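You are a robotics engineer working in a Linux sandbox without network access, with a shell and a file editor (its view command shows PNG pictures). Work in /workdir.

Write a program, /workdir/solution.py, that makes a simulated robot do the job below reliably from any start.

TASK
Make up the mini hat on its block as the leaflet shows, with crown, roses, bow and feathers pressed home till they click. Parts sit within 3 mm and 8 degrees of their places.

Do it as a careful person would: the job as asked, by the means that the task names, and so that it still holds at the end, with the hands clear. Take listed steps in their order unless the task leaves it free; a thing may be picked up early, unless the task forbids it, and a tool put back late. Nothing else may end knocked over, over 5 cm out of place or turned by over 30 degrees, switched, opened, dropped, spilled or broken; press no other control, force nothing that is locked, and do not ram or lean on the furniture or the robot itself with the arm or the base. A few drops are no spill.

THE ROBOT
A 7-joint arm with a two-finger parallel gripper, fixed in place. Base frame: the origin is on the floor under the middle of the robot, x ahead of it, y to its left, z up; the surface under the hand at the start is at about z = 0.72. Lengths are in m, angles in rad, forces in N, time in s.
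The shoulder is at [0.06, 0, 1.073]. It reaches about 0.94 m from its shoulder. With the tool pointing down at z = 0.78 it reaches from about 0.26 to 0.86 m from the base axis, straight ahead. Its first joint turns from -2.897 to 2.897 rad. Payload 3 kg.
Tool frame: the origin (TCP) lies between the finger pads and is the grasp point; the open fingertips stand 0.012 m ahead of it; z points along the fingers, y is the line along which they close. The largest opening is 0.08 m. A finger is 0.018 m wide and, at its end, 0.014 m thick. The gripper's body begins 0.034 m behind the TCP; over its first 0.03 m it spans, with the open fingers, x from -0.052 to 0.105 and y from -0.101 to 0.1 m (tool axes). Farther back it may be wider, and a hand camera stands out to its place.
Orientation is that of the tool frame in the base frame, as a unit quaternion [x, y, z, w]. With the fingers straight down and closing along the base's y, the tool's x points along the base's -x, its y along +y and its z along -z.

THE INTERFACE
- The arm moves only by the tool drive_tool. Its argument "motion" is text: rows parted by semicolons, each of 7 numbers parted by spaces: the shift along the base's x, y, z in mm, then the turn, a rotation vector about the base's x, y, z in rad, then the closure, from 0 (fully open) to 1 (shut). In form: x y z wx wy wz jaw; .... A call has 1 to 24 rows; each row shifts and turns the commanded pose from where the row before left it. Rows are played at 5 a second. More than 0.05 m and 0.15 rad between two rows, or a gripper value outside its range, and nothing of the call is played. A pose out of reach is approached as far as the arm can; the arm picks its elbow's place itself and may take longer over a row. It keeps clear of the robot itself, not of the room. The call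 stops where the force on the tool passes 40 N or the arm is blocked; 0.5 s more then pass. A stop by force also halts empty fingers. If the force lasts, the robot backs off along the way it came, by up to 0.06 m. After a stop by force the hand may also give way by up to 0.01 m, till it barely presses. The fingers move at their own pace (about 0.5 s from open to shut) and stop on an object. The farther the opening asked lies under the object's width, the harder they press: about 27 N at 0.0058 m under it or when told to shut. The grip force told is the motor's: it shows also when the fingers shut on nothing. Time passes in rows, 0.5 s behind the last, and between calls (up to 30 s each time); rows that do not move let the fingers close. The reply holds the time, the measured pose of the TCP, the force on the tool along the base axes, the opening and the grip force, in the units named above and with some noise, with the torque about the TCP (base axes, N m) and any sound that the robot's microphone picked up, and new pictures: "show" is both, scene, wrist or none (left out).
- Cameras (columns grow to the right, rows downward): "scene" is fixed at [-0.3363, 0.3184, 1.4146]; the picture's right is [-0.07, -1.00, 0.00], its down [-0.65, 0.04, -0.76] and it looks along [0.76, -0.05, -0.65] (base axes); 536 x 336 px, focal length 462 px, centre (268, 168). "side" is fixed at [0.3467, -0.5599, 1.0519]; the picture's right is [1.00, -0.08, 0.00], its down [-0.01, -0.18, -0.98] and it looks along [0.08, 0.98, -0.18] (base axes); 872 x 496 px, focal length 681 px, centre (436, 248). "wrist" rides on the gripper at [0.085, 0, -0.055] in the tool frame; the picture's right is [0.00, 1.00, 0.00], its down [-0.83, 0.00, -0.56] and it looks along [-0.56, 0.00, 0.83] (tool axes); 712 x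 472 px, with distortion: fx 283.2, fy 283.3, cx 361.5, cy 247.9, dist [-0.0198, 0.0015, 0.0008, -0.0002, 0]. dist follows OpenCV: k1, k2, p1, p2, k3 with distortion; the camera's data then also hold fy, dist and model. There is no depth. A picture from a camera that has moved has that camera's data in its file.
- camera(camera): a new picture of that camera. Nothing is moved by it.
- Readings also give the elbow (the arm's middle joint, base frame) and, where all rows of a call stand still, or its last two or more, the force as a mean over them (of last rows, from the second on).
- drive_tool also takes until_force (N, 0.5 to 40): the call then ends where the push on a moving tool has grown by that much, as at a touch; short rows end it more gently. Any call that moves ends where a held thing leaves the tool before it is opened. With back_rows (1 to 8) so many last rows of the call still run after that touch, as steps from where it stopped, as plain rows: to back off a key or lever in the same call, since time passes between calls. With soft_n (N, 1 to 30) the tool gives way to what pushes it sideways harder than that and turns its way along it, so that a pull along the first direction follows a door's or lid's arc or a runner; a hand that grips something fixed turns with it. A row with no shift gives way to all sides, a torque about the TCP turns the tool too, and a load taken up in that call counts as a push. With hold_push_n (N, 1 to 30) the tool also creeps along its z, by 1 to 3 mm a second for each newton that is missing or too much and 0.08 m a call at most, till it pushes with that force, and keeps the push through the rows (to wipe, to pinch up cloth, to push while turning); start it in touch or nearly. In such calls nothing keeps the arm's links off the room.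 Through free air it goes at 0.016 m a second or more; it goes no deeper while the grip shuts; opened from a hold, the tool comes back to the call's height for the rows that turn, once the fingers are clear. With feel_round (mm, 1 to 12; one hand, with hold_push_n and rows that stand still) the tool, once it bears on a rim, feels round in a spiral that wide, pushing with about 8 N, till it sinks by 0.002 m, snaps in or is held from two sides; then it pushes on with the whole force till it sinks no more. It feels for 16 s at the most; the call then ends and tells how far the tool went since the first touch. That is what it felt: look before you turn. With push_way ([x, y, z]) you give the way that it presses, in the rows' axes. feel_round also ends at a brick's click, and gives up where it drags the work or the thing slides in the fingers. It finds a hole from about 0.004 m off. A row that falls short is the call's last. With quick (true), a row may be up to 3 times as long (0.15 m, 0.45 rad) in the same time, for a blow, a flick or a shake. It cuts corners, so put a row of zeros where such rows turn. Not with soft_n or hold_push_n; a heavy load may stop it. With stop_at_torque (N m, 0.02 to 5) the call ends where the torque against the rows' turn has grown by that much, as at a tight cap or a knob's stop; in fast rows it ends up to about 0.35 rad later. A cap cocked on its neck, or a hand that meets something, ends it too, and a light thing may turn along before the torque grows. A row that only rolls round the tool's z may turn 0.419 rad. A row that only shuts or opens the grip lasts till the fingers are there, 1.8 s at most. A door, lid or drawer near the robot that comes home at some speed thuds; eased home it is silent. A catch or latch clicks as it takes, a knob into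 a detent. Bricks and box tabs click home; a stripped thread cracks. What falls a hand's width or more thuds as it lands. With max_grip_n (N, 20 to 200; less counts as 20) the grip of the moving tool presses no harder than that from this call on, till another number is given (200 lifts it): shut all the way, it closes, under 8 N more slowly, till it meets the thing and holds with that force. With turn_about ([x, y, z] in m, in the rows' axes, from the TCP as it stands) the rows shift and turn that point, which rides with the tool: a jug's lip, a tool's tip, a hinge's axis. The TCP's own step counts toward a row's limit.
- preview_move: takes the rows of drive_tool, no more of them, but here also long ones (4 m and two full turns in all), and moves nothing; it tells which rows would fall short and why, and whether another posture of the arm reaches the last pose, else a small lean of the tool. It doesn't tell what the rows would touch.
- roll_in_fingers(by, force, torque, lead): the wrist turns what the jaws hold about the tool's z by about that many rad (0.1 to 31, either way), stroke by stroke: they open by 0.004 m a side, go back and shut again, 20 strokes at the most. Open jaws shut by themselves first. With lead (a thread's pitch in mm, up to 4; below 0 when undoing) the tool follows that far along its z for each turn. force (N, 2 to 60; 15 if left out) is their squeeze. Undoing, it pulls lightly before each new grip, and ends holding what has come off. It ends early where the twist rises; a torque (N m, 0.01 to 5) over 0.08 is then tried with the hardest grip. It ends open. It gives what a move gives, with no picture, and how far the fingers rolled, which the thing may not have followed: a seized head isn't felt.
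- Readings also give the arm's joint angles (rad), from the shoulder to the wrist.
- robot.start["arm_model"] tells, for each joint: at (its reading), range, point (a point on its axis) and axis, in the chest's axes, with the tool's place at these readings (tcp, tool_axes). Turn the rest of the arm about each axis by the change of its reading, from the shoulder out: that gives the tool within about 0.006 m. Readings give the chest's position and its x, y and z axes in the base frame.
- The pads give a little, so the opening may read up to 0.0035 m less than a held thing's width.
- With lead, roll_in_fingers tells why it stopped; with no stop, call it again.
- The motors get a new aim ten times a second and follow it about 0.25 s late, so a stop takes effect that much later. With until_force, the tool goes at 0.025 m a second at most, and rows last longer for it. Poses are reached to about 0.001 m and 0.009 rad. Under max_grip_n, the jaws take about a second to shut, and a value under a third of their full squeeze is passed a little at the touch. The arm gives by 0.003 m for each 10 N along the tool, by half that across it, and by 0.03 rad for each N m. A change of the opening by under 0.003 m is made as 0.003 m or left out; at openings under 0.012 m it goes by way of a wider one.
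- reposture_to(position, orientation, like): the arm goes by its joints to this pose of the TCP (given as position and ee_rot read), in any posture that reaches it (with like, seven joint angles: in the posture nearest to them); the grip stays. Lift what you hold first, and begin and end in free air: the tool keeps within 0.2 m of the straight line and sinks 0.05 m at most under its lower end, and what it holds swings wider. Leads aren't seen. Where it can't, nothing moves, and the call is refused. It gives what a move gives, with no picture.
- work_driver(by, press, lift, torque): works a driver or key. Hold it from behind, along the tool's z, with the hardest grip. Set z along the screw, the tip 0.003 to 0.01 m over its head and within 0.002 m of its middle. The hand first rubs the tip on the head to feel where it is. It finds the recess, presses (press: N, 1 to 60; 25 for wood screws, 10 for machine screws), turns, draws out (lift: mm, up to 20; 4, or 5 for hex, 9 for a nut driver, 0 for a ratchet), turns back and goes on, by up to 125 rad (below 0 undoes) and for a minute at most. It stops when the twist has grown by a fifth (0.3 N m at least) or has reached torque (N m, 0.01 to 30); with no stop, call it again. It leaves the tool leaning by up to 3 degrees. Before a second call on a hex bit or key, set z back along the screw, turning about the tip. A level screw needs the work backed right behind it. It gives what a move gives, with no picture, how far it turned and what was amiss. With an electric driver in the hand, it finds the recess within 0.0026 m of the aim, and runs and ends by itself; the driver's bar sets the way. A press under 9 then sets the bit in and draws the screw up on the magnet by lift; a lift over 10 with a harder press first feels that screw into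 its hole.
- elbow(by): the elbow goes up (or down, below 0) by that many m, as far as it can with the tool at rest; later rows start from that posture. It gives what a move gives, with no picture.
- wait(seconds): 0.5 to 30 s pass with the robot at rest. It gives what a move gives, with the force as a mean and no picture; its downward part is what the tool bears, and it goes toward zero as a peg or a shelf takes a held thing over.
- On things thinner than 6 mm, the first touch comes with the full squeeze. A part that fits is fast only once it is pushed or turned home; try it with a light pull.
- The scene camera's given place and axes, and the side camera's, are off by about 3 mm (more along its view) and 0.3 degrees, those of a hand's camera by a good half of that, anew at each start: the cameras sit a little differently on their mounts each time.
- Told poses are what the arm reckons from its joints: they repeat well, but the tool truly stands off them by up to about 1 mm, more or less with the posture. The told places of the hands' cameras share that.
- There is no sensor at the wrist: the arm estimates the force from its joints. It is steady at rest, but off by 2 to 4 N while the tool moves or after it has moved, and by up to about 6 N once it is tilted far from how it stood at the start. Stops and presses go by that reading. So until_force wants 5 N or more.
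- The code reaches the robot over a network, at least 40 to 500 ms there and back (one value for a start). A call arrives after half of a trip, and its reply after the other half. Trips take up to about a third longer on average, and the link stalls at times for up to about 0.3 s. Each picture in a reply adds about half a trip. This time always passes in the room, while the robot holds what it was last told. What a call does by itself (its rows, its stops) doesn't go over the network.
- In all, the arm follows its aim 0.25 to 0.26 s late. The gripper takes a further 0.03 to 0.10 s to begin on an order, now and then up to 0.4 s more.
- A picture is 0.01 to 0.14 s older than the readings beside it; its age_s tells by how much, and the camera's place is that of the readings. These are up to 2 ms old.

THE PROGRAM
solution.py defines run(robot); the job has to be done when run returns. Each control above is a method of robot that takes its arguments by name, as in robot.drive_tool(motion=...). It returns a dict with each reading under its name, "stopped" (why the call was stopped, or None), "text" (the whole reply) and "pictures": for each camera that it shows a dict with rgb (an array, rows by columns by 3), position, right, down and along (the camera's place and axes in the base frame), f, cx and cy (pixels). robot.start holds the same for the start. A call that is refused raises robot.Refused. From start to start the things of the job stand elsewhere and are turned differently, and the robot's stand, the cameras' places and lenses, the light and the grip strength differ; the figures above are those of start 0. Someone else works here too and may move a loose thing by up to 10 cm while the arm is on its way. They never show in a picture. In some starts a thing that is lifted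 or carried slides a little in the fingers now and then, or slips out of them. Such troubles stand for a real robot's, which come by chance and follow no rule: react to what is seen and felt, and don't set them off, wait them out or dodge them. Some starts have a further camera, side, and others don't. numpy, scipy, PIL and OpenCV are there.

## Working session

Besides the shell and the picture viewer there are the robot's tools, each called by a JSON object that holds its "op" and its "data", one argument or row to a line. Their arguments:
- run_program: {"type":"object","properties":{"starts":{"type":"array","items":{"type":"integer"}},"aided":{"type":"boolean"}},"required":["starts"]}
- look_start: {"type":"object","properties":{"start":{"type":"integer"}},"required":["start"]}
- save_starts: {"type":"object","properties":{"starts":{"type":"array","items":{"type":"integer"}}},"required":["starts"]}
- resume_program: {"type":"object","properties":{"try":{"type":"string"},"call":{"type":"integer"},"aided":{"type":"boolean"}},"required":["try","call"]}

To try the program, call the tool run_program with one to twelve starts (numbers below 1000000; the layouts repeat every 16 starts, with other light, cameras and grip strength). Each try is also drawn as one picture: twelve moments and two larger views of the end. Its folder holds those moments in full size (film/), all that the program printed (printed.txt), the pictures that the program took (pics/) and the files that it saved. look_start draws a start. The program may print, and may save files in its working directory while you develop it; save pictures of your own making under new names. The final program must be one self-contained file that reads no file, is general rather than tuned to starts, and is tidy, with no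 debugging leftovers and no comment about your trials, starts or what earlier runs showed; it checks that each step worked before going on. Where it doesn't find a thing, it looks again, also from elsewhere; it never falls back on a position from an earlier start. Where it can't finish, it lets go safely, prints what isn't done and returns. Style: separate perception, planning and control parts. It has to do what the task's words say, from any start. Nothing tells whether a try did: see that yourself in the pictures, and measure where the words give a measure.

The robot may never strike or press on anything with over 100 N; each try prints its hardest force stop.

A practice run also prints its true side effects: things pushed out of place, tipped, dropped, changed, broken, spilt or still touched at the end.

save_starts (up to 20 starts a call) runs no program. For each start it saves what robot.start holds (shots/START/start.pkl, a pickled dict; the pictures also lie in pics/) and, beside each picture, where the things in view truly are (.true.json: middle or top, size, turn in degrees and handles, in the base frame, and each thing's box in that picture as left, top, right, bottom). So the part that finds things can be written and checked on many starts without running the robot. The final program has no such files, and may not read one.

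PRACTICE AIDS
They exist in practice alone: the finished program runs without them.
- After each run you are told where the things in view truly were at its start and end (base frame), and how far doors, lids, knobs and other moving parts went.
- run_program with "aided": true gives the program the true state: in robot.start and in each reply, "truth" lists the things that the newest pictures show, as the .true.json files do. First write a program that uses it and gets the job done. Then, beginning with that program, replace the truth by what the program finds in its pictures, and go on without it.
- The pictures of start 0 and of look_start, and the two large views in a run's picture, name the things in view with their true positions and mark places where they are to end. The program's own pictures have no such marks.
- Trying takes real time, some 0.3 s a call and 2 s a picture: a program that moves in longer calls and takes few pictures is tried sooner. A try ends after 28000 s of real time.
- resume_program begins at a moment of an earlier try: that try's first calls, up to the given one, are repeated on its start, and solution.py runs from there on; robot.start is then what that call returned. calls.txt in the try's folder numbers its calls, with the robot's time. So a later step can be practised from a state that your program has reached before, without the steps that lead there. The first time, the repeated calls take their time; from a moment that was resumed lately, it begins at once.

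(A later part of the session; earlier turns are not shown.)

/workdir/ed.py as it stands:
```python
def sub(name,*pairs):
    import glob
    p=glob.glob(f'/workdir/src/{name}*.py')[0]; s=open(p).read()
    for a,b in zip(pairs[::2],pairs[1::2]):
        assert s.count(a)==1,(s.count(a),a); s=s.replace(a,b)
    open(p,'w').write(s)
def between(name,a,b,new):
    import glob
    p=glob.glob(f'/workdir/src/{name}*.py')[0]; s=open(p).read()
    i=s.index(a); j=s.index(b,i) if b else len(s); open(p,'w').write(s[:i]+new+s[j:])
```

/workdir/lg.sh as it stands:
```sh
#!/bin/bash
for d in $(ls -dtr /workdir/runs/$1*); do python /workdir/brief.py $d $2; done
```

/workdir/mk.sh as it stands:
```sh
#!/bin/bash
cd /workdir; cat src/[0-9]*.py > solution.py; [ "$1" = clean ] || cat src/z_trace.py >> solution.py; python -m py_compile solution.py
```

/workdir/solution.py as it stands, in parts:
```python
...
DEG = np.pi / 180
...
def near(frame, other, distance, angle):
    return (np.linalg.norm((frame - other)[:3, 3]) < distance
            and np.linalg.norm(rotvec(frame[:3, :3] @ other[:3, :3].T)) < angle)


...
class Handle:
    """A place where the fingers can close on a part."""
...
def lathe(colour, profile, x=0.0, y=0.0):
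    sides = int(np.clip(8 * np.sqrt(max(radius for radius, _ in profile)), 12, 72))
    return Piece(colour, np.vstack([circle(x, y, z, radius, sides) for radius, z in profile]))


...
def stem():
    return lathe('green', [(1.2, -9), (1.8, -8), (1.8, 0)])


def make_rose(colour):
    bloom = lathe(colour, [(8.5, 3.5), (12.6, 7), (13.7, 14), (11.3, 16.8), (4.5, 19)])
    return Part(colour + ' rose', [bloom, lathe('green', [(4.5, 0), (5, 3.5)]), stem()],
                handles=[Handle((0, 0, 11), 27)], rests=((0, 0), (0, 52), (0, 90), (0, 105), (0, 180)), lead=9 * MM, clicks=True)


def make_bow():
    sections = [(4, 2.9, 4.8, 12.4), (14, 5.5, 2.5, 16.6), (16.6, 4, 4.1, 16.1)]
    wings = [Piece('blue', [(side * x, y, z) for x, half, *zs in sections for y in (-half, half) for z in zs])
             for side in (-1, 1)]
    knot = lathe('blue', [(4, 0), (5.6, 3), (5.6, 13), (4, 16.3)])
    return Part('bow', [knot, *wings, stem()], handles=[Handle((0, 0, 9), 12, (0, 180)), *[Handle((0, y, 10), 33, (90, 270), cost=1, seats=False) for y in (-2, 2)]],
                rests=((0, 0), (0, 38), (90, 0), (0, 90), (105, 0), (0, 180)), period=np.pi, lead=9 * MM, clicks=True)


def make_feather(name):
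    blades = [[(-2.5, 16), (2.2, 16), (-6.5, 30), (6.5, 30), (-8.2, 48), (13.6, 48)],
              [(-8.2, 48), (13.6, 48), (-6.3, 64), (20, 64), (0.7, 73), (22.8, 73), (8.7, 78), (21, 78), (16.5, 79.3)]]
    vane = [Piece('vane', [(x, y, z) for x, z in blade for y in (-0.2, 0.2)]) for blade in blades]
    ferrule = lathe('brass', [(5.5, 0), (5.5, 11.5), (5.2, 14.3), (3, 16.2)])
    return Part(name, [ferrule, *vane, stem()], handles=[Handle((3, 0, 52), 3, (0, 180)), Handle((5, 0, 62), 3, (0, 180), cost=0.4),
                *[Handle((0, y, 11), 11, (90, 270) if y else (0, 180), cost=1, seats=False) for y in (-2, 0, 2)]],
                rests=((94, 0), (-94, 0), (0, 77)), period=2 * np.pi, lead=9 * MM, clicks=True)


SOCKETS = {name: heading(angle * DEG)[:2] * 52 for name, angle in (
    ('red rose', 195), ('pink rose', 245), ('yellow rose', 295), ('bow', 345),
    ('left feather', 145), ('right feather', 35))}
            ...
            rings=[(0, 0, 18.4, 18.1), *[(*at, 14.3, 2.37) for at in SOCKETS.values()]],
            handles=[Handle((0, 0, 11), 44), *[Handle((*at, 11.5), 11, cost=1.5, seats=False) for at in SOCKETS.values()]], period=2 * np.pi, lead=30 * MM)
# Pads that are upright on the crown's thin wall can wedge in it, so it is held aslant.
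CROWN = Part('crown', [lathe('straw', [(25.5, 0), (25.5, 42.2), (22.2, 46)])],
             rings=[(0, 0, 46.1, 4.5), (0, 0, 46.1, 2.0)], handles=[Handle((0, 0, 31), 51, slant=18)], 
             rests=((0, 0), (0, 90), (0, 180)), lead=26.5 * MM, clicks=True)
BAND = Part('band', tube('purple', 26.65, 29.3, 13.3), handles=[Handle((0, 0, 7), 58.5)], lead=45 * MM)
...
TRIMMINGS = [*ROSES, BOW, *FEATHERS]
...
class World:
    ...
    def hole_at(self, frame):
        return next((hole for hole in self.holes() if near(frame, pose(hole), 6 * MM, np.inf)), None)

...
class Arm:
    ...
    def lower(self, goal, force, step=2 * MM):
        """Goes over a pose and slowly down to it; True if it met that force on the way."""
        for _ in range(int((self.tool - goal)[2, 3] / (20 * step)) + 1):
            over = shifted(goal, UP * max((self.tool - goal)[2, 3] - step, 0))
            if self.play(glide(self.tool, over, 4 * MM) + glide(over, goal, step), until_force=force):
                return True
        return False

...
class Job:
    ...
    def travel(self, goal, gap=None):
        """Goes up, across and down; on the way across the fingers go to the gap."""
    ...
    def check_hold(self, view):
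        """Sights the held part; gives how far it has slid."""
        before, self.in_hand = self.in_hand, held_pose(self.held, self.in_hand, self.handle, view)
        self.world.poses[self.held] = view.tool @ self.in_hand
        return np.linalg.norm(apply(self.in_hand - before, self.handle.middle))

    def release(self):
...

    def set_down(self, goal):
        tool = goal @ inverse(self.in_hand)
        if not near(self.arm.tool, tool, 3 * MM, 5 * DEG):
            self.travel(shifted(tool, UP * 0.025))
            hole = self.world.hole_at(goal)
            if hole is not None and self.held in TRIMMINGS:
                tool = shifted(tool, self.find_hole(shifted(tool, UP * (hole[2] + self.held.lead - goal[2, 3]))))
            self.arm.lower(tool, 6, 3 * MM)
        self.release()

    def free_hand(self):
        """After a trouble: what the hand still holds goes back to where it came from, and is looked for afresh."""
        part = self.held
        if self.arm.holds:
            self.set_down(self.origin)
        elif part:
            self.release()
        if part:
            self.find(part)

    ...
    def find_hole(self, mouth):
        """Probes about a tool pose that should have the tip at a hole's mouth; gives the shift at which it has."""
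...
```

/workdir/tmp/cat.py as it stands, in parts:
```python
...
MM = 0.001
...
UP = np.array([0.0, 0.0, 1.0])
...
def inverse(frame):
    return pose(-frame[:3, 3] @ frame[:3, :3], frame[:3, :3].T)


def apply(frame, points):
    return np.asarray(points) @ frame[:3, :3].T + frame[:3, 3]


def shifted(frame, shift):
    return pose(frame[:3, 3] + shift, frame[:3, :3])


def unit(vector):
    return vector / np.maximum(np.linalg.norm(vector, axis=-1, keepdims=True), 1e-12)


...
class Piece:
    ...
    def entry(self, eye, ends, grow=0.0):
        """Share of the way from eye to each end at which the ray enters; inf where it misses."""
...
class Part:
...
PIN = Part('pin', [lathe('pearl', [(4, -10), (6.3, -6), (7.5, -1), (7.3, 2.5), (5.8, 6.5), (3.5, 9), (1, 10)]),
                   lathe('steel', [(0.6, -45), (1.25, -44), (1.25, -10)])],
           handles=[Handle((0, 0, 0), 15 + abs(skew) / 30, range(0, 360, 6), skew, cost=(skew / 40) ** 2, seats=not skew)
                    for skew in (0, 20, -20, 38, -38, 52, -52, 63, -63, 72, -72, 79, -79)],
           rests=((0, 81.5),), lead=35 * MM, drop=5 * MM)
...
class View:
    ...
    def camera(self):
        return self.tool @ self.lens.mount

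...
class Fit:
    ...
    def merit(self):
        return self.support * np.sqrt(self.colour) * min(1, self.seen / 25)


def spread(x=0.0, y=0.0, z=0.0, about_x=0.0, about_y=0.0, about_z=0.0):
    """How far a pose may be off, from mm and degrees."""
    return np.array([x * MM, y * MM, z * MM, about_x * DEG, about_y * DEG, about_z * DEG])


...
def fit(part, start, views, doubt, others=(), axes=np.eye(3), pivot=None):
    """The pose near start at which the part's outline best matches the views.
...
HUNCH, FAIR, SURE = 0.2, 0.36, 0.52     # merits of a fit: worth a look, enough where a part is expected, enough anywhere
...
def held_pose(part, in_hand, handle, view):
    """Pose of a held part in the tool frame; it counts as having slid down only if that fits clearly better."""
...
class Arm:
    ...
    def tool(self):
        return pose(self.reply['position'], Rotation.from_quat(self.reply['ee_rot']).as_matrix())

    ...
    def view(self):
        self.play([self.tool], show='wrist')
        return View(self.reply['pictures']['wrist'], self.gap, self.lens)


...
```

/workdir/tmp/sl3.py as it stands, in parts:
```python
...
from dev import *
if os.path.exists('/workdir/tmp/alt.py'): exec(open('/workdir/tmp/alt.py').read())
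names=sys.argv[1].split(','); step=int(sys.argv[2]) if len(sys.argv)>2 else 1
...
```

```bash
cd /workdir && cp -r src tmp/src_046 && ./mk.sh && mv tmp/alt.py tmp/alt_new.py && (for n in rose bow crown band brim; do python tmp/sl3.py $n 6; done) 2>&1 > tmp/old_sl.txt &
cd /workdir && sleep 8 && sed 's#tmp/alt.py#tmp/alt_new.py#g' tmp/sl3.py > tmp/sl3n.py && (for n in rose bow crown band brim; do python tmp/sl3n.py $n 6; done) > tmp/new_sl.txt 2>&1; sleep 5; paste -d'\n' tmp/old_sl.txt tmp/new_sl.txt
```

```text
['rose'] 12
['rose'] 12
slide 0 xy med 0.1 p90 0.2 max 0.3 | z med 0.1 range 0.0 0.3 | bad 0
slide 0 xy med 0.1 p90 0.2 max 0.3 | z med 0.1 range 0.0 0.3 | bad 0
slide 2 xy med 0.4 p90 1.8 max 1.8 | z med 0.1 range -0.0 1.5 | bad 0
slide 2 xy med 0.1 p90 1.7 max 1.8 | z med 0.1 range -0.2 1.5 | bad 0
slide 4 xy med 0.2 p90 0.5 max 0.5 | z med 0.2 range -0.0 0.5 | bad 0
slide 4 xy med 0.1 p90 0.4 max 0.4 | z med 0.1 range -0.0 0.4 | bad 0
slide 6 xy med 0.3 p90 0.5 max 0.6 | z med 0.2 range 0.0 0.6 | bad 0
slide 6 xy med 0.1 p90 0.3 max 0.4 | z med 0.1 range -0.0 0.6 | bad 0
slide 9 xy med 0.3 p90 0.4 max 0.6 | z med 0.1 range -0.1 0.3 | bad 0
slide 9 xy med 0.1 p90 0.2 max 0.4 | z med 0.0 range -0.0 0.4 | bad 0
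slide 13 xy med 0.3 p90 0.5 max 0.5 | z med 0.2 range 0.0 0.5 | bad 0
slide 13 xy med 0.1 p90 0.2 max 0.3 | z med 0.1 range -0.0 0.4 | bad 0
['bow'] 4
['bow'] 4
slide 0 xy med 0.3 p90 0.9 max 1.1 | z med -0.0 range -0.3 0.1 | bad 0
slide 0 xy med 0.3 p90 0.9 max 1.1 | z med -0.0 range -0.3 0.1 | bad 0
slide 2 xy med 0.9 p90 1.5 max 1.6 | z med 0.2 range -0.2 1.3 | bad 0
slide 2 xy med 0.7 p90 1.5 max 1.6 | z med -0.0 range -0.2 1.3 | bad 0
slide 4 xy med 0.6 p90 1.2 max 1.4 | z med 0.2 range -0.1 0.4 | bad 0
slide 4 xy med 0.2 p90 1.0 max 1.4 | z med 0.1 range -0.1 0.2 | bad 0
slide 6 xy med 0.7 p90 0.9 max 0.9 | z med 0.4 range 0.3 0.5 | bad 0
slide 6 xy med 0.3 p90 0.7 max 0.9 | z med 0.3 range -0.0 0.4 | bad 0
slide 9 xy med 0.5 p90 1.0 max 1.2 | z med 0.2 range -0.2 0.3 | bad 0
slide 9 xy med 0.1 p90 0.2 max 0.2 | z med 0.1 range 0.0 0.4 | bad 0
slide 13 xy med 0.6 p90 0.9 max 0.9 | z med 0.3 range 0.3 0.5 | bad 0
slide 13 xy med 0.1 p90 0.2 max 0.2 | z med 0.2 range 0.1 0.7 | bad 0
['crown'] 4
['crown'] 4
slide 0 xy med 0.0 p90 0.1 max 0.1 | z med 0.1 range 0.1 0.1 | bad 0
slide 0 xy med 0.0 p90 0.1 max 0.1 | z med 0.1 range 0.1 0.1 | bad 0
slide 2 xy med 0.2 p90 0.4 max 0.4 | z med 0.8 range 0.2 1.4 | bad 0
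slide 2 xy med 0.1 p90 0.3 max 0.4 | z med 0.1 range -0.3 1.4 | bad 0
slide 4 xy med 0.1 p90 0.7 max 1.0 | z med 0.1 range -0.2 3.9 | bad 0
slide 4 xy med 0.0 p90 0.1 max 0.1 | z med 0.0 range -0.0 0.0 | bad 0
slide 6 xy med 0.0 p90 0.6 max 0.9 | z med 0.0 range -0.0 3.0 | bad 0
slide 6 xy med 0.0 p90 0.1 max 0.1 | z med 0.1 range 0.1 0.2 | bad 0
slide 9 xy med 0.1 p90 0.1 max 0.2 | z med 0.3 range 0.1 0.4 | bad 0
slide 9 xy med 0.0 p90 0.1 max 0.1 | z med 0.0 range -0.0 0.0 | bad 0
slide 13 xy med 0.1 p90 0.6 max 0.8 | z med 0.2 range 0.0 2.9 | bad 0
slide 13 xy med 0.1 p90 0.1 max 0.2 | z med 0.2 range 0.2 0.3 | bad 0
['band'] 4
['band'] 4
slide 0 xy med 0.1 p90 0.1 max 0.1 | z med -0.1 range -0.1 -0.0 | bad 0
slide 0 xy med 0.1 p90 0.1 max 0.1 | z med -0.1 range -0.1 -0.0 | bad 0
slide 2 xy med 0.9 p90 1.0 max 1.0 | z med 1.4 range 1.4 1.5 | bad 0
slide 2 xy med 0.9 p90 0.9 max 1.0 | z med 1.4 range -0.2 1.5 | bad 0
slide 4 xy med 0.2 p90 0.2 max 0.2 | z med 0.4 range -0.1 0.9 | bad 0
slide 4 xy med 0.1 p90 0.1 max 0.1 | z med -0.1 range -0.2 -0.0 | bad 0
slide 6 xy med 0.3 p90 0.3 max 0.3 | z med 0.8 range 0.7 1.0 | bad 0
slide 6 xy med 0.1 p90 0.2 max 0.2 | z med -0.1 range -0.2 -0.0 | bad 0
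slide 9 xy med 0.3 p90 0.3 max 0.3 | z med 0.8 range -0.1 0.9 | bad 0
slide 9 xy med 0.1 p90 0.1 max 0.1 | z med -0.1 range -0.2 -0.0 | bad 0
slide 13 xy med 0.2 p90 0.2 max 0.3 | z med 0.4 range -0.2 0.8 | bad 0
slide 13 xy med 0.1 p90 0.1 max 0.1 | z med -0.1 range -0.2 0.0 | bad 0
['brim'] 4
['brim'] 4
slide 0 xy med 0.3 p90 0.3 max 0.3 | z med 0.1 range 0.0 0.2 | bad 0
slide 0 xy med 0.3 p90 0.3 max 0.3 | z med 0.1 range 0.0 0.2 | bad 0
slide 2 xy med 0.3 p90 0.4 max 0.4 | z med 0.2 range 0.0 0.3 | bad 0
slide 2 xy med 0.2 p90 0.3 max 0.3 | z med 0.1 range 0.1 0.3 | bad 0
slide 4 xy med 0.2 p90 0.3 max 0.3 | z med 0.1 range 0.1 0.2 | bad 0
slide 4 xy med 0.3 p90 0.3 max 0.3 | z med 0.2 range 0.1 0.3 | bad 0
slide 6 xy med 0.3 p90 0.4 max 0.4 | z med 0.2 range 0.1 1.8 | bad 0
slide 6 xy med 0.3 p90 0.3 max 0.3 | z med 0.2 range 0.1 0.2 | bad 0
slide 9 xy med 0.3 p90 0.3 max 0.4 | z med 0.2 range 0.1 8.9 | bad 1
slide 9 xy med 0.3 p90 0.3 max 0.3 | z med 0.2 range 0.1 0.3 | bad 0
slide 13 xy med 0.3 p90 0.6 max 0.7 | z med 0.2 range 0.1 12.9 | bad 1
slide 13 xy med 0.3 p90 0.3 max 0.3 | z med 0.2 range 0.1 0.2 | bad 0
```

```bash
cd /workdir && python - <<'E'
from ed import *
between('40','def held_pose(','class World:','''def held_pose(part, in_hand, handle, view):
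    """Pose of a held part in the tool frame; it counts as having slid or tipped only if that fits clearly better."""
    def guess(sunk, doubt, axes, handicap):
        found = fit(shown, shifted(start, -UP * sunk), [view], doubt, (), axes, handle.middle)
        return (found.merit() - handicap) * (sunk == 0 or found.merit() > 0.8 * SURE), found.pose

    # A vane that is held by its faces shows only its edge.
    shown = Part(part.name, [piece for piece in part.pieces if piece.colour != 'vane']) if handle.width < 5 * MM else part
    start, closing = view.tool @ in_hand, view.tool[:3, 1]
    level = unit(np.cross(closing, UP))
    downhill = np.c_[level, closing, np.cross(level, closing)]
    plainness = np.linalg.norm(np.cross(UP, unit(apply(start, handle.middle) - view.camera[:3, 3]))) ** 2
    guesses = [guess(0, spread(0.8, 0.4, 0.4, 0.5, 0.7, 3 if part is PIN else 1), view.tool[:3, :3], 0)]
    for sunk in np.arange(0, part.corners[:, 2].max() - handle.middle[2] + 0.014, 0.005):
        if sunk < 0.012 or max(merit for merit, _ in guesses) < SURE:
            guesses.append(guess(sunk, spread(0.4, 0.4, 2.5 * plainness + 0.3, 0.5, 0.7, 1), downhill, 0.1))
    guesses.append(guess(0, spread(0.6, 0.4, 3 * plainness + 0.3, 2, 8, 3), downhill, 0.15))
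    return inverse(view.tool) @ max(guesses, key=lambda entry: entry[0])[1]


''')
E
./mk.sh; python tmp/sl3.py feather 8; python tmp/sl3.py pin 2; ls runs | tail -20; du -sh runs; df -h /workdir | tail -1
```

```text
['feather'] 6
slide 0 xy med 0.4 p90 0.6 max 0.6 | z med 0.0 range -0.0 0.1 | bad 0
slide 2 xy med 1.2 p90 1.5 max 1.6 | z med 1.8 range -0.5 1.9 | bad 0
slide 4 xy med 0.5 p90 0.6 max 0.7 | z med -0.0 range -0.2 1.2 | bad 0
slide 6 xy med 0.5 p90 0.6 max 0.6 | z med 0.2 range -0.6 0.5 | bad 0
slide 9 xy med 0.5 p90 0.6 max 0.7 | z med 0.0 range -0.2 0.8 | bad 0
slide 13 xy med 0.6 p90 0.6 max 0.7 | z med 0.4 range 0.4 0.9 | bad 0
['pin'] 24
slide 0 xy med 0.2 p90 0.6 max 1.5 | z med 0.0 range -0.5 0.2 | bad 0
slide 2 xy med 1.3 p90 1.8 max 3.0 | z med 0.7 range -0.2 1.6 | bad 1
slide 4 xy med 0.2 p90 0.9 max 5.6 | z med 0.0 range -0.4 0.5 | bad 2
slide 6 xy med 0.2 p90 0.7 max 1.8 | z med 0.1 range -0.6 5.9 | bad 1
slide 9 xy med 0.1 p90 0.3 max 1.7 | z med 0.0 range -0.4 8.9 | bad 1
slide 13 xy med 0.1 p90 0.3 max 0.8 | z med 0.1 range -0.4 0.3 | bad 0
041_start7
042_start10
042_start12
042_start13
042_start2
043_start114
043_start116
043_start117
043_start119
043_start122
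043_start123
044_start119
045_start119
045_start124
045_start125
045_start126
046_start119
046_start124
046_start125
046_start126
6.6G	runs
/dev/vda        252G  8.3G   73G  11% /
```

```bash
cd /workdir && python - <<'E'
from ed import *
between('70','    def set_down(self, goal):','    def free_hand(self):','''    def set_down(self, goal):
        arm, part, hole = self.arm, self.held, self.world.hole_at(goal)
        if not near(arm.tool, goal @ inverse(self.in_hand), 3 * MM, 5 * DEG):
            self.travel(shifted(goal @ inverse(self.in_hand), UP * 0.025))
            if hole is not None and part in TRIMMINGS:
                self.check_hold(arm.view())
                at_mouth = shifted(goal, UP * (hole[2] + part.lead - goal[2, 3]))
                goal = shifted(goal, self.find_hole(at_mouth @ inverse(self.in_hand)))
            arm.lower(goal @ inverse(self.in_hand), 6, 3 * MM)
        self.release()

''')
sub('10',"""    return Part(colour + ' rose', [bloom, lathe('green', [(4.5, 0), (5, 3.5)]), stem()],
                handles=[Handle((0, 0, 11), 27)], rests=((0, 0), (0, 52), (0, 90), (0, 105), (0, 180)), lead=9 * MM, clicks=True)
""","""    return Part(colour + ' rose', [bloom, lathe('green', [(4.5, 0), (5, 3.5)]), stem()],
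                handles=[Handle((0, 0, 11), 27)],
                rests=((0, 0), (0, 52), (0, 90), (0, 105), (0, 180)), lead=9 * MM, clicks=True)
""",
"""    return Part('bow', [knot, *wings, stem()], handles=[Handle((0, 0, 9), 12, (0, 180)), *[Handle((0, y, 10), 33, (90, 270), cost=1, seats=False) for y in (-2, 2)]],
""","""    by_the_wings = [Handle((0, y, 10), 33, (90, 270), cost=1, seats=False) for y in (-2, 2)]
    return Part('bow', [knot, *wings, stem()], handles=[Handle((0, 0, 9), 12, (0, 180)), *by_the_wings],
""",
"""    return Part(name, [ferrule, *vane, stem()], handles=[Handle((3, 0, 52), 3, (0, 180)), Handle((5, 0, 62), 3, (0, 180), cost=0.4),
                *[Handle((0, y, 11), 11, (90, 270) if y else (0, 180), cost=1, seats=False) for y in (-2, 0, 2)]],
""","""    by_the_vane = [Handle((3, 0, 52), 3, (0, 180)), Handle((5, 0, 62), 3, (0, 180), cost=0.4)]
    by_the_ferrule = [Handle((0, y, 11), 11, (90, 270) if y else (0, 180), cost=1, seats=False) for y in (-2, 0, 2)]
    return Part(name, [ferrule, *vane, stem()], handles=by_the_vane + by_the_ferrule,
""",
"""            handles=[Handle((0, 0, 11), 44), *[Handle((*at, 11.5), 11, cost=1.5, seats=False) for at in SOCKETS.values()]], period=2 * np.pi, lead=30 * MM)
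""","""            handles=[Handle((0, 0, 11), 44),
                     *[Handle((*at, 11.5), 11, cost=1.5, seats=False) for at in SOCKETS.values()]],
            period=2 * np.pi, lead=30 * MM)
""",
"slant=18)], \n","slant=18)],\n")
E
./mk.sh; awk 'length>120' solution.py | head -40; cat brief.py
```

```text
           handles=[Handle((0, 0, 0), 15 + abs(skew) / 30, range(0, 360, 6), skew, cost=(skew / 40) ** 2, seats=not skew)
HUNCH, FAIR, SURE = 0.2, 0.36, 0.52     # merits of a fit: worth a look, enough where a part is expected, enough anywhere
        share = sample(view.uncovered(others, floor), pixels) / np.linalg.norm(points - view.camera[:3, 3], axis=-1) ** 4
    border = cv2.dilate(plan, cv2.getStructuringElement(cv2.MORPH_ELLIPSE, (11, 11))) - cv2.dilate(plan, np.ones((3, 3)))
    """The pose turned about the vertical in all ways, or, if it has marks like the brim's sockets, onto their colours."""
    rays = np.dstack([columns / focal, rows / focal, np.ones(rows.shape)]) @ [unit(base), down, np.cross(unit(base), down)]
    shown = Part(part.name, [piece for piece in part.pieces if piece.colour != 'vane']) if handle.width < 5 * MM else part
        plan = cKDTree((apply(self.poses[under], under.skin) if under else np.vstack([self.skins(part), self.clutter]))[:, :2])
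        costs = strain(np.array([pose(seat[:3, 3] + UP * 0.1, tool_axes(yaw) @ turn((0, -45 * DEG, 0))) for yaw in yaws]))
            for lean, ahead, distance in ((0, 0.07, 0.17), (0, 0, 0.19), (25, 0.03, 0.2), (25, 0.03, 0.28), (35, 0, 0.36)):
        rolls, pitches, asides = (0,), (6, 12, 18, 25, 31, 37, 45, 57, 70, 76, 82, 90, 135, 155, 168, 180), (0, -4.5, 4.5)
            best = min(best, (goals[index][0], costs[index] + space.cost(tools[index], gap)), key=lambda entry: entry[1])
            transfer = part is BRIM and part in world.poses and best_transfer(part, world.poses[part], goals, Space(later, part), True)
    now, later = (best_transfer(PIN, start, [(start, 0)], Space(state, PIN), False) for state in (world, with_hat_made(world)))
                cost = onward.cost if onward else 20 + 6 * tilt_of(start)     # at worst it gets into the open, less upturned
        return any(not self.play(glide(self.tool, goal, 2 * MM), until_force=5) or near(self.tool, goal, height / 2, np.inf)
        if not near(planned, world.poses[part], 8 * MM, 12 * DEG) or np.isinf(self.space(part).cost(grasp, open_gap(handle))):
    y, l = tool_angles(T); return '[%.1f %.1f %.1f y%.0f l%.0f]' % (*T[:3, 3] * 1000, (y - bearing(T[:3, 3])) / DEG, np.linalg.norm(l) / DEG)
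                if 'would fall short' in r: _say('   #%d preview short: %s' % (_state['calls'], str(r['would fall short'])[:140]))
            ex = {a: b for a, b in r.items() if not a.startswith(('joints allow', 'stopped in', 'mean')) and a not in ('t', 'position', 'ee_rot', 'ft_force', 'ft_torque', 'finger_gap', 'finger_force', 'joint angles', 'elbow', 'chest position', 'chest axes', 'stopped', 'text', 'pictures', 'truth')}
            _say('   #%d %.0fs' % (_state['calls'], r['t']), _t(pose(r['position'], Rotation.from_quat(r['ee_rot']).as_matrix())), 'F', r['ft_force'], 'g%.1f' % (r['finger_gap'] * 1000), 'q%.2f' % r['joint angles'][2], name if name != 'drive_tool' else '',
                 {a: b for a, b in k.items() if a not in ('motion', 'position', 'orientation', 'like')} or '', 'UF' if 'as much as was asked' in st else 'STOP ' + st[:150] if st else '', str(ex)[:250] if ex else '')
_NAMES = dict(block='hat block', rack='trimmings block', brim='brim', crown='crown', band='band', pin='hatpin', bow='bow')
for _n in ('survey', 'find', 'take', 'release', 'set_down', 'stage', 'mount', 'line_up', 'insert', 'withdraw'): _wrap(Job, _n)
_wrap(Job, 'plan', lambda s, r, part, goals, seating: r and '%s cost %.1f h%s grip %s at %s to %s' % (part.name, r.cost, (r.handle.middle * 1000).round(), (apply(inverse(r.grip), r.handle.middle) * 1000).round(), _t(s.world.poses[part] @ r.grip), _t(r.goal @ r.grip)))
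_wrap(World, 'find_again', lambda s, r, part, *a: '%s %s %s' % (part.name, r, (_p(s.poses[part]) + ' ' + _truth(part, s.poses[part])) if r else ''))
_wrap(World, 'confirm', lambda s, r, part, *a: '%s %s %s %s %s' % (part.name, r, _p(_fits[-1].pose), _m(_fits[-1]), _truth(part, _fits[-1].pose)))
_wrap(World, 'confirm_seated', lambda s, r, part, *a: '%s %s %s off %s %s %s' % (part.name, r, _p(_fits[-1].pose), ((_fits[-1].pose - s.poses[seat_of(part)[0]] @ seat_of(part)[1])[:3, 3] * 1000).round(1), _m(_fits[-1]), _truth(part, _fits[-1].pose)))
    _say('  held', part.name, *['%s d%s r%s;' % (_m(f), (apply(inverse(view.tool) @ f.pose, handle.middle) - apply(in_hand, handle.middle)).round(4) * 1000, (rotvec((inverse(view.tool) @ f.pose)[:3, :3] @ in_hand[:3, :3].T) / DEG).round(1)) for f in _fits], _truth(part, view.tool @ r))
    d = dict(picture=s.reply['pictures']['wrist'], gap=s.gap, mount=s.lens.mount, white=s.lens.white, call=_state['calls'], truth=_state.get('truth'),
             poses={p.name: T for p, T in j.world.poses.items()}, seated=[p.name for p in j.world.seated], held=j.held and j.held.name, in_hand=j.in_hand,
        j = _state['job']; _pk.dump(dict(raised=j.world.raised, clutter=j.world.clutter, poses={p.name: T for p, T in j.world.poses.items()}), open('world.pkl', 'wb'))
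import sys,re
d=sys.argv[1]; L=open(d+'/log.txt').read().split('\n'); out=[]; part='survey'; probes={}; weak=[]
for l in L:
    if l.startswith('> mount') or l.startswith('> stage'): part=l[8:]
    if l.startswith(('!!','Traceback','END','> find','> stage')) or 'Error' in l or 'REFUSED' in l or 'preview short' in l or 'out of reach,' in l or ('STOP' in l and 'it sank' not in l) or ("'heard'" in l and 'snap' not in l): out.append(re.sub(r"F \[.*?\] ",'',l.strip())[:190])
    if "'until_force': 5} UF" in l: probes[part]=probes.get(part,0)+1
    if 'feel_round' in l: probes[part+'*']=probes.get(part+'*',0)+1
    m=re.match(r'  (search|confirm|confirm_seated) (.*?) (True|False|\[).*m(\d\.\d\d)',l)
    if m and float(m[4])<.45: weak.append('%s %s %s'%(m[1][:1]+m[1][8:9],m[2],m[4]))
t=[l for l in L if l.startswith('   #') and 'preview' not in l]
print('==',d.split('/')[-1],t[-1].split()[1] if t else '',probes,'weak:',', '.join(weak)); 
for l in out[:int(sys.argv[2]) if len(sys.argv)>2 else 14]: print('  ',l)
if len(out)>14: print('   ...',len(out),out[-2:])
```

{"op": "run_program", "data": {
  "starts": [208,209,210,211,212,213]
}}

```text
start 208: the program ran to its end; ended at 474 s after 286 calls; force stops 0; side effects: none; picture: runs/047_start208/film.png
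truly, at the start (base frame, m): hat block middle [0.374, 0.213, 0.749], turned -43.0 degrees; straw hat brim middle [0.195, 0.391, 0.729], turned -80.0 degrees; hat band middle [0.275, 0.565, 0.726], turned 63.0 degrees; pearl hatpin middle [0.4, 0.526, 0.725], turned -23.0 degrees; straw hat crown middle [0.53, 0.323, 0.743], turned -170.0 degrees; hat feather middle [0.645, 0.272, 0.799], turned -43.0 degrees; hat rose middle [0.562, 0.104, 0.769], turned -43.0 degrees; hat rose middle [0.559, 0.189, 0.769], turned -43.0 degrees; hat rose middle [0.518, 0.145, 0.769], turned -43.0 degrees; hat bow middle [0.603, 0.148, 0.768], turned -43.0 degrees; hat feather middle [0.689, 0.232, 0.799], turned -43.0 degrees; trimmings block middle [0.601, 0.191, 0.742], turned -43.0 degrees; mini hat leaflet middle [0.579, 0.536, 0.853], turned -45.0 degrees
truly, at the end (base frame, m): hat block middle [0.374, 0.213, 0.749], turned -43.0 degrees; straw hat brim middle [0.373, 0.213, 0.757], turned 49.0 degrees; hat band middle [0.373, 0.213, 0.759], turned 36.0 degrees; pearl hatpin middle [0.373, 0.213, 0.79], turned -114.0 degrees; straw hat crown middle [0.373, 0.213, 0.775], turned 134.0 degrees; hat feather middle [0.327, 0.206, 0.798], turned 50.0 degrees; hat rose middle [0.35, 0.166, 0.767], turned 50.0 degrees; hat rose middle [0.394, 0.165, 0.767], turned 49.0 degrees; hat rose middle [0.423, 0.198, 0.767], turned 49.0 degrees; hat bow middle [0.416, 0.242, 0.766], turned -131.0 degrees; hat feather middle [0.383, 0.27, 0.798], turned 49.0 degrees; trimmings block middle [0.601, 0.19, 0.742], turned -43.0 degrees; mini hat leaflet middle [0.579, 0.536, 0.853], turned -45.0 degrees
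The hat is made up.

start 209: the program ran to its end; ended at 521 s after 309 calls; force stops 0; side effects: none; picture: runs/047_start209/film.png
truly, at the start (base frame, m): hat block middle [0.425, 0.431, 0.749], turned -3.0 degrees; straw hat brim middle [0.207, 0.518, 0.729], turned 65.0 degrees; hat band middle [0.282, 0.736, 0.726], turned -78.0 degrees; pearl hatpin middle [0.376, 0.264, 0.725], turned 114.0 degrees; straw hat crown middle [0.309, 0.311, 0.743], turned 33.0 degrees; hat feather middle [0.617, 0.365, 0.799], turned -46.0 degrees; hat rose middle [0.523, 0.202, 0.769], turned -46.0 degrees; hat rose middle [0.525, 0.287, 0.769], turned -46.0 degrees; hat rose middle [0.482, 0.246, 0.769], turned -46.0 degrees; hat bow middle [0.566, 0.244, 0.768], turned -46.0 degrees; hat feather middle [0.658, 0.322, 0.799], turned -46.0 degrees; trimmings block middle [0.567, 0.286, 0.742], turned -46.0 degrees
truly, at the end (base frame, m): hat block middle [0.425, 0.431, 0.749], turned -3.0 degrees; straw hat brim middle [0.424, 0.43, 0.757], turned 50.0 degrees; hat band middle [0.424, 0.43, 0.759], turned -163.0 degrees; pearl hatpin middle [0.424, 0.43, 0.79], turned -113.0 degrees; straw hat crown middle [0.424, 0.43, 0.775], turned 113.0 degrees; hat feather middle [0.379, 0.422, 0.798], turned 51.0 degrees; hat rose middle [0.403, 0.383, 0.767], turned 51.0 degrees; hat rose middle [0.447, 0.383, 0.767], turned 51.0 degrees; hat rose middle [0.475, 0.417, 0.767], turned 50.0 degrees; hat bow middle [0.467, 0.461, 0.766], turned -130.0 degrees; hat feather middle [0.433, 0.488, 0.798], turned 50.0 degrees; mini hat leaflet middle [0.559, 0.621, 0.853], turned -46.0 degrees; trimmings block middle [0.567, 0.287, 0.742], turned -46.0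 degrees
The hat is made up.

start 210: the program ran to its end; ended at 474 s after 292 calls; force stops 0; side effects: none; picture: runs/047_start210/film.png
truly, at the start (base frame, m): hat block middle [0.316, 0.468, 0.749], turned -165.0 degrees; straw hat brim middle [0.046, 0.618, 0.729], turned -139.0 degrees; hat band middle [0.122, 0.494, 0.726], turned 72.0 degrees; pearl hatpin middle [0.229, 0.315, 0.725], turned 39.0 degrees; straw hat crown middle [0.185, 0.388, 0.743], turned 73.0 degrees; hat feather middle [0.498, 0.42, 0.799], turned -50.0 degrees; hat rose middle [0.395, 0.263, 0.769], turned -50.0 degrees; hat rose middle [0.402, 0.348, 0.769], turned -50.0 degrees; hat rose middle [0.356, 0.309, 0.769], turned -50.0 degrees; hat bow middle [0.441, 0.302, 0.768], turned -50.0 degrees; hat feather middle [0.537, 0.374, 0.799], turned -50.0 degrees; trimmings block middle [0.444, 0.344, 0.742], turned -50.0 degrees
truly, at the end (base frame, m): hat block middle [0.316, 0.468, 0.749], turned -165.0 degrees; straw hat brim middle [0.315, 0.468, 0.757], turned 62.0 degrees; hat band middle [0.315, 0.468, 0.759], turned 14.0 degrees; pearl hatpin middle [0.315, 0.468, 0.79], turned -116.0 degrees; straw hat crown middle [0.315, 0.468, 0.775], turned 152.0 degrees; hat feather middle [0.272, 0.45, 0.798], turned 62.0 degrees; hat rose middle [0.304, 0.417, 0.767], turned 62.0 degrees; hat rose middle [0.347, 0.426, 0.767], turned 62.0 degrees; hat rose middle [0.367, 0.465, 0.767], turned 62.0 degrees; hat bow middle [0.351, 0.506, 0.766], turned -118.0 degrees; hat feather middle [0.312, 0.526, 0.798], turned 63.0 degrees; trimmings block middle [0.444, 0.343, 0.742], turned -50.0 degrees; mini hat leaflet middle [0.478, 0.653, 0.853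], turned -45.0 degrees
The hat is made up.

start 211: the program ran to its end; ended at 586 s after 305 calls; force stops 0; side effects: none; picture: runs/047_start211/film.png
truly, at the start (base frame, m): hat block middle [0.446, 0.291, 0.749], turned 160.0 degrees; straw hat brim middle [0.158, 0.485, 0.729], turned 160.0 degrees; hat band middle [0.28, 0.34, 0.726], turned -177.0 degrees; pearl hatpin middle [0.54, 0.381, 0.725], turned 144.0 degrees; straw hat crown middle [0.344, 0.442, 0.743], turned -11.0 degrees; hat feather middle [0.607, 0.245, 0.799], turned -42.0 degrees; hat rose middle [0.527, 0.076, 0.769], turned -42.0 degrees; hat rose middle [0.522, 0.16, 0.769], turned -42.0 degrees; hat rose middle [0.482, 0.115, 0.769], turned -42.0 degrees; hat bow middle [0.567, 0.12, 0.768], turned -42.0 degrees; hat feather middle [0.652, 0.205, 0.799], turned -42.0 degrees; trimmings block middle [0.564, 0.163, 0.742], turned -42.0 degrees; mini hat leaflet middle [0.596, 0.532, 0.853], turned -45.0 degrees
truly, at the end (base frame, m): hat block middle [0.446, 0.291, 0.749], turned 160.0 degrees; straw hat brim middle [0.445, 0.291, 0.757], turned 40.0 degrees; hat band middle [0.445, 0.291, 0.759], turned 104.0 degrees; pearl hatpin middle [0.445, 0.29, 0.79], turned -111.0 degrees; straw hat crown middle [0.445, 0.291, 0.775], turned -46.0 degrees; hat feather middle [0.464, 0.346, 0.798], turned 39.0 degrees; hat rose middle [0.415, 0.248, 0.767], turned 40.0 degrees; hat rose middle [0.459, 0.241, 0.767], turned 41.0 degrees; hat rose middle [0.492, 0.269, 0.767], turned 40.0 degrees; hat bow middle [0.492, 0.313, 0.766], turned -140.0 degrees; hat feather middle [0.399, 0.291, 0.798], turned 41.0 degrees; trimmings block middle [0.564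, 0.162, 0.742], turned -42.0 degrees; mini hat leaflet middle [0.596, 0.532, 0.853], turned -45.0 degrees
The hat is made up.

start 212: the program ran to its end; ended at 568 s after 317 calls; force stops 0; side effects: none; picture: runs/047_start212/film.png
truly, at the start (base frame, m): hat block middle [0.362, 0.442, 0.749], turned 82.0 degrees; straw hat brim middle [0.155, 0.55, 0.729], turned -90.0 degrees; hat band middle [0.257, 0.692, 0.726], turned -168.0 degrees; pearl hatpin middle [0.551, 0.194, 0.725], turned -65.0 degrees; straw hat crown middle [0.287, 0.317, 0.743], turned -145.0 degrees; hat feather middle [0.542, 0.384, 0.799], turned -41.0 degrees; hat rose middle [0.464, 0.213, 0.769], turned -41.0 degrees; hat rose middle [0.458, 0.298, 0.769], turned -41.0 degrees; hat rose middle [0.418, 0.253, 0.769], turned -41.0 degrees; hat bow middle [0.503, 0.259, 0.768], turned -41.0 degrees; hat feather middle [0.587, 0.345, 0.799], turned -41.0 degrees; trimmings block middle [0.5, 0.301, 0.742], turned -41.0 degrees
truly, at the end (base frame, m): hat block middle [0.362, 0.442, 0.749], turned 82.0 degrees; straw hat brim middle [0.363, 0.443, 0.757], turned 26.0 degrees; hat band middle [0.362, 0.443, 0.759], turned 82.0 degrees; pearl hatpin middle [0.363, 0.443, 0.79], turned -124.0 degrees; straw hat crown middle [0.363, 0.443, 0.775], turned -134.0 degrees; hat feather middle [0.394, 0.491, 0.798], turned 26.0 degrees; hat rose middle [0.323, 0.409, 0.767], turned 26.0 degrees; hat rose middle [0.364, 0.391, 0.767], turned 26.0 degrees; hat rose middle [0.403, 0.41, 0.767], turned 26.0 degrees; hat bow middle [0.414, 0.453, 0.766], turned -155.0 degrees; hat feather middle [0.318, 0.454, 0.798], turned 26.0 degrees; trimmings block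 middle [0.5, 0.301, 0.742], turned -41.0 degrees; mini hat leaflet middle [0.571, 0.596, 0.853], turned -45.0 degrees
The hat is made up.

start 213: the program ran to its end; ended at 503 s after 321 calls; force stops 0; side effects: none; picture: runs/047_start213/film.png
truly, at the start (base frame, m): hat block middle [0.194, 0.453, 0.749], turned 126.0 degrees; straw hat brim middle [-0.032, 0.419, 0.729], turned 19.0 degrees; hat band middle [0.022, 0.6, 0.726], turned 105.0 degrees; pearl hatpin middle [0.308, 0.378, 0.725], turned -28.0 degrees; straw hat crown middle [0.249, 0.596, 0.743], turned 56.0 degrees; hat feather middle [0.361, 0.625, 0.799], turned 22.0 degrees; hat rose middle [0.476, 0.477, 0.769], turned 22.0 degrees; hat rose middle [0.398, 0.511, 0.769], turned 22.0 degrees; hat rose middle [0.42, 0.455, 0.769], turned 22.0 degrees; hat bow middle [0.454, 0.533, 0.768], turned 22.0 degrees; hat feather middle [0.416, 0.647, 0.799], turned 22.0 degrees
truly, at the end (base frame, m): hat block middle [0.194, 0.453, 0.749], turned 126.0 degrees; straw hat brim middle [0.194, 0.454, 0.757], turned 74.0 degrees; hat band middle [0.194, 0.453, 0.759], turned 66.0 degrees; pearl hatpin middle [0.194, 0.454, 0.79], turned -92.0 degrees; straw hat crown middle [0.194, 0.454, 0.775], turned -28.0 degrees; hat feather middle [0.179, 0.51, 0.798], turned 73.0 degrees; hat rose middle [0.193, 0.402, 0.767], turned 73.0 degrees; hat rose middle [0.233, 0.42, 0.767], turned 74.0 degrees; hat rose middle [0.245, 0.462, 0.767], turned 74.0 degrees; hat bow middle [0.221, 0.498, 0.766], turned 69.0 degrees; hat feather middle [0.155, 0.428, 0.798], turned 75.0 degrees; trimmings block middle [0.415, 0.55, 0.742], turned 22.0 degrees; mini hat leaflet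 middle [0.18, 0.789, 0.853], turned 0.0 degrees
crown: it slipped out of the fingers
The hat is made up.
```

```bash
cd /workdir && ./lg.sh 047
```

```text
== 047_start210 474s {} weak: 
   > stage pin
   !! The hat is made up.
   END cpu 74s views 61 calls 292
== 047_start208 474s {'bow': 2} weak: c left feather 0.42, cs pin 0.44
   !! The hat is made up.
   END cpu 59s views 58 calls 286
== 047_start213 503s {} weak: c right feather 0.39
   #100 160s [248.9 596.1 843.8 y78 l18] g0.0 q0.05   STOP stopped in row 3: the held thing left the tool; the commanded pose is now the measured one
   !! crown: it slipped out of the fingers
   > find crown
   > stage pin
   !! The hat is made up.
   END cpu 84s views 66 calls 321
== 047_start209 521s {'yellow rose': 1, 'right feather': 2} weak: c left feather 0.43, cs pin 0.41
   > stage pin
   !! The hat is made up.
   END cpu 79s views 61 calls 309
== 047_start212 568s {'red rose': 1, 'pink rose': 1} weak: c left feather 0.38, cs right feather 0.43
   > stage pin
   !! The hat is made up.
   END cpu 76s views 64 calls 317
== 047_start211 585s {'bow': 3} weak: cs pin 0.42
   > stage pin
   !! The hat is made up.
   END cpu 82s views 61 calls 305
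```

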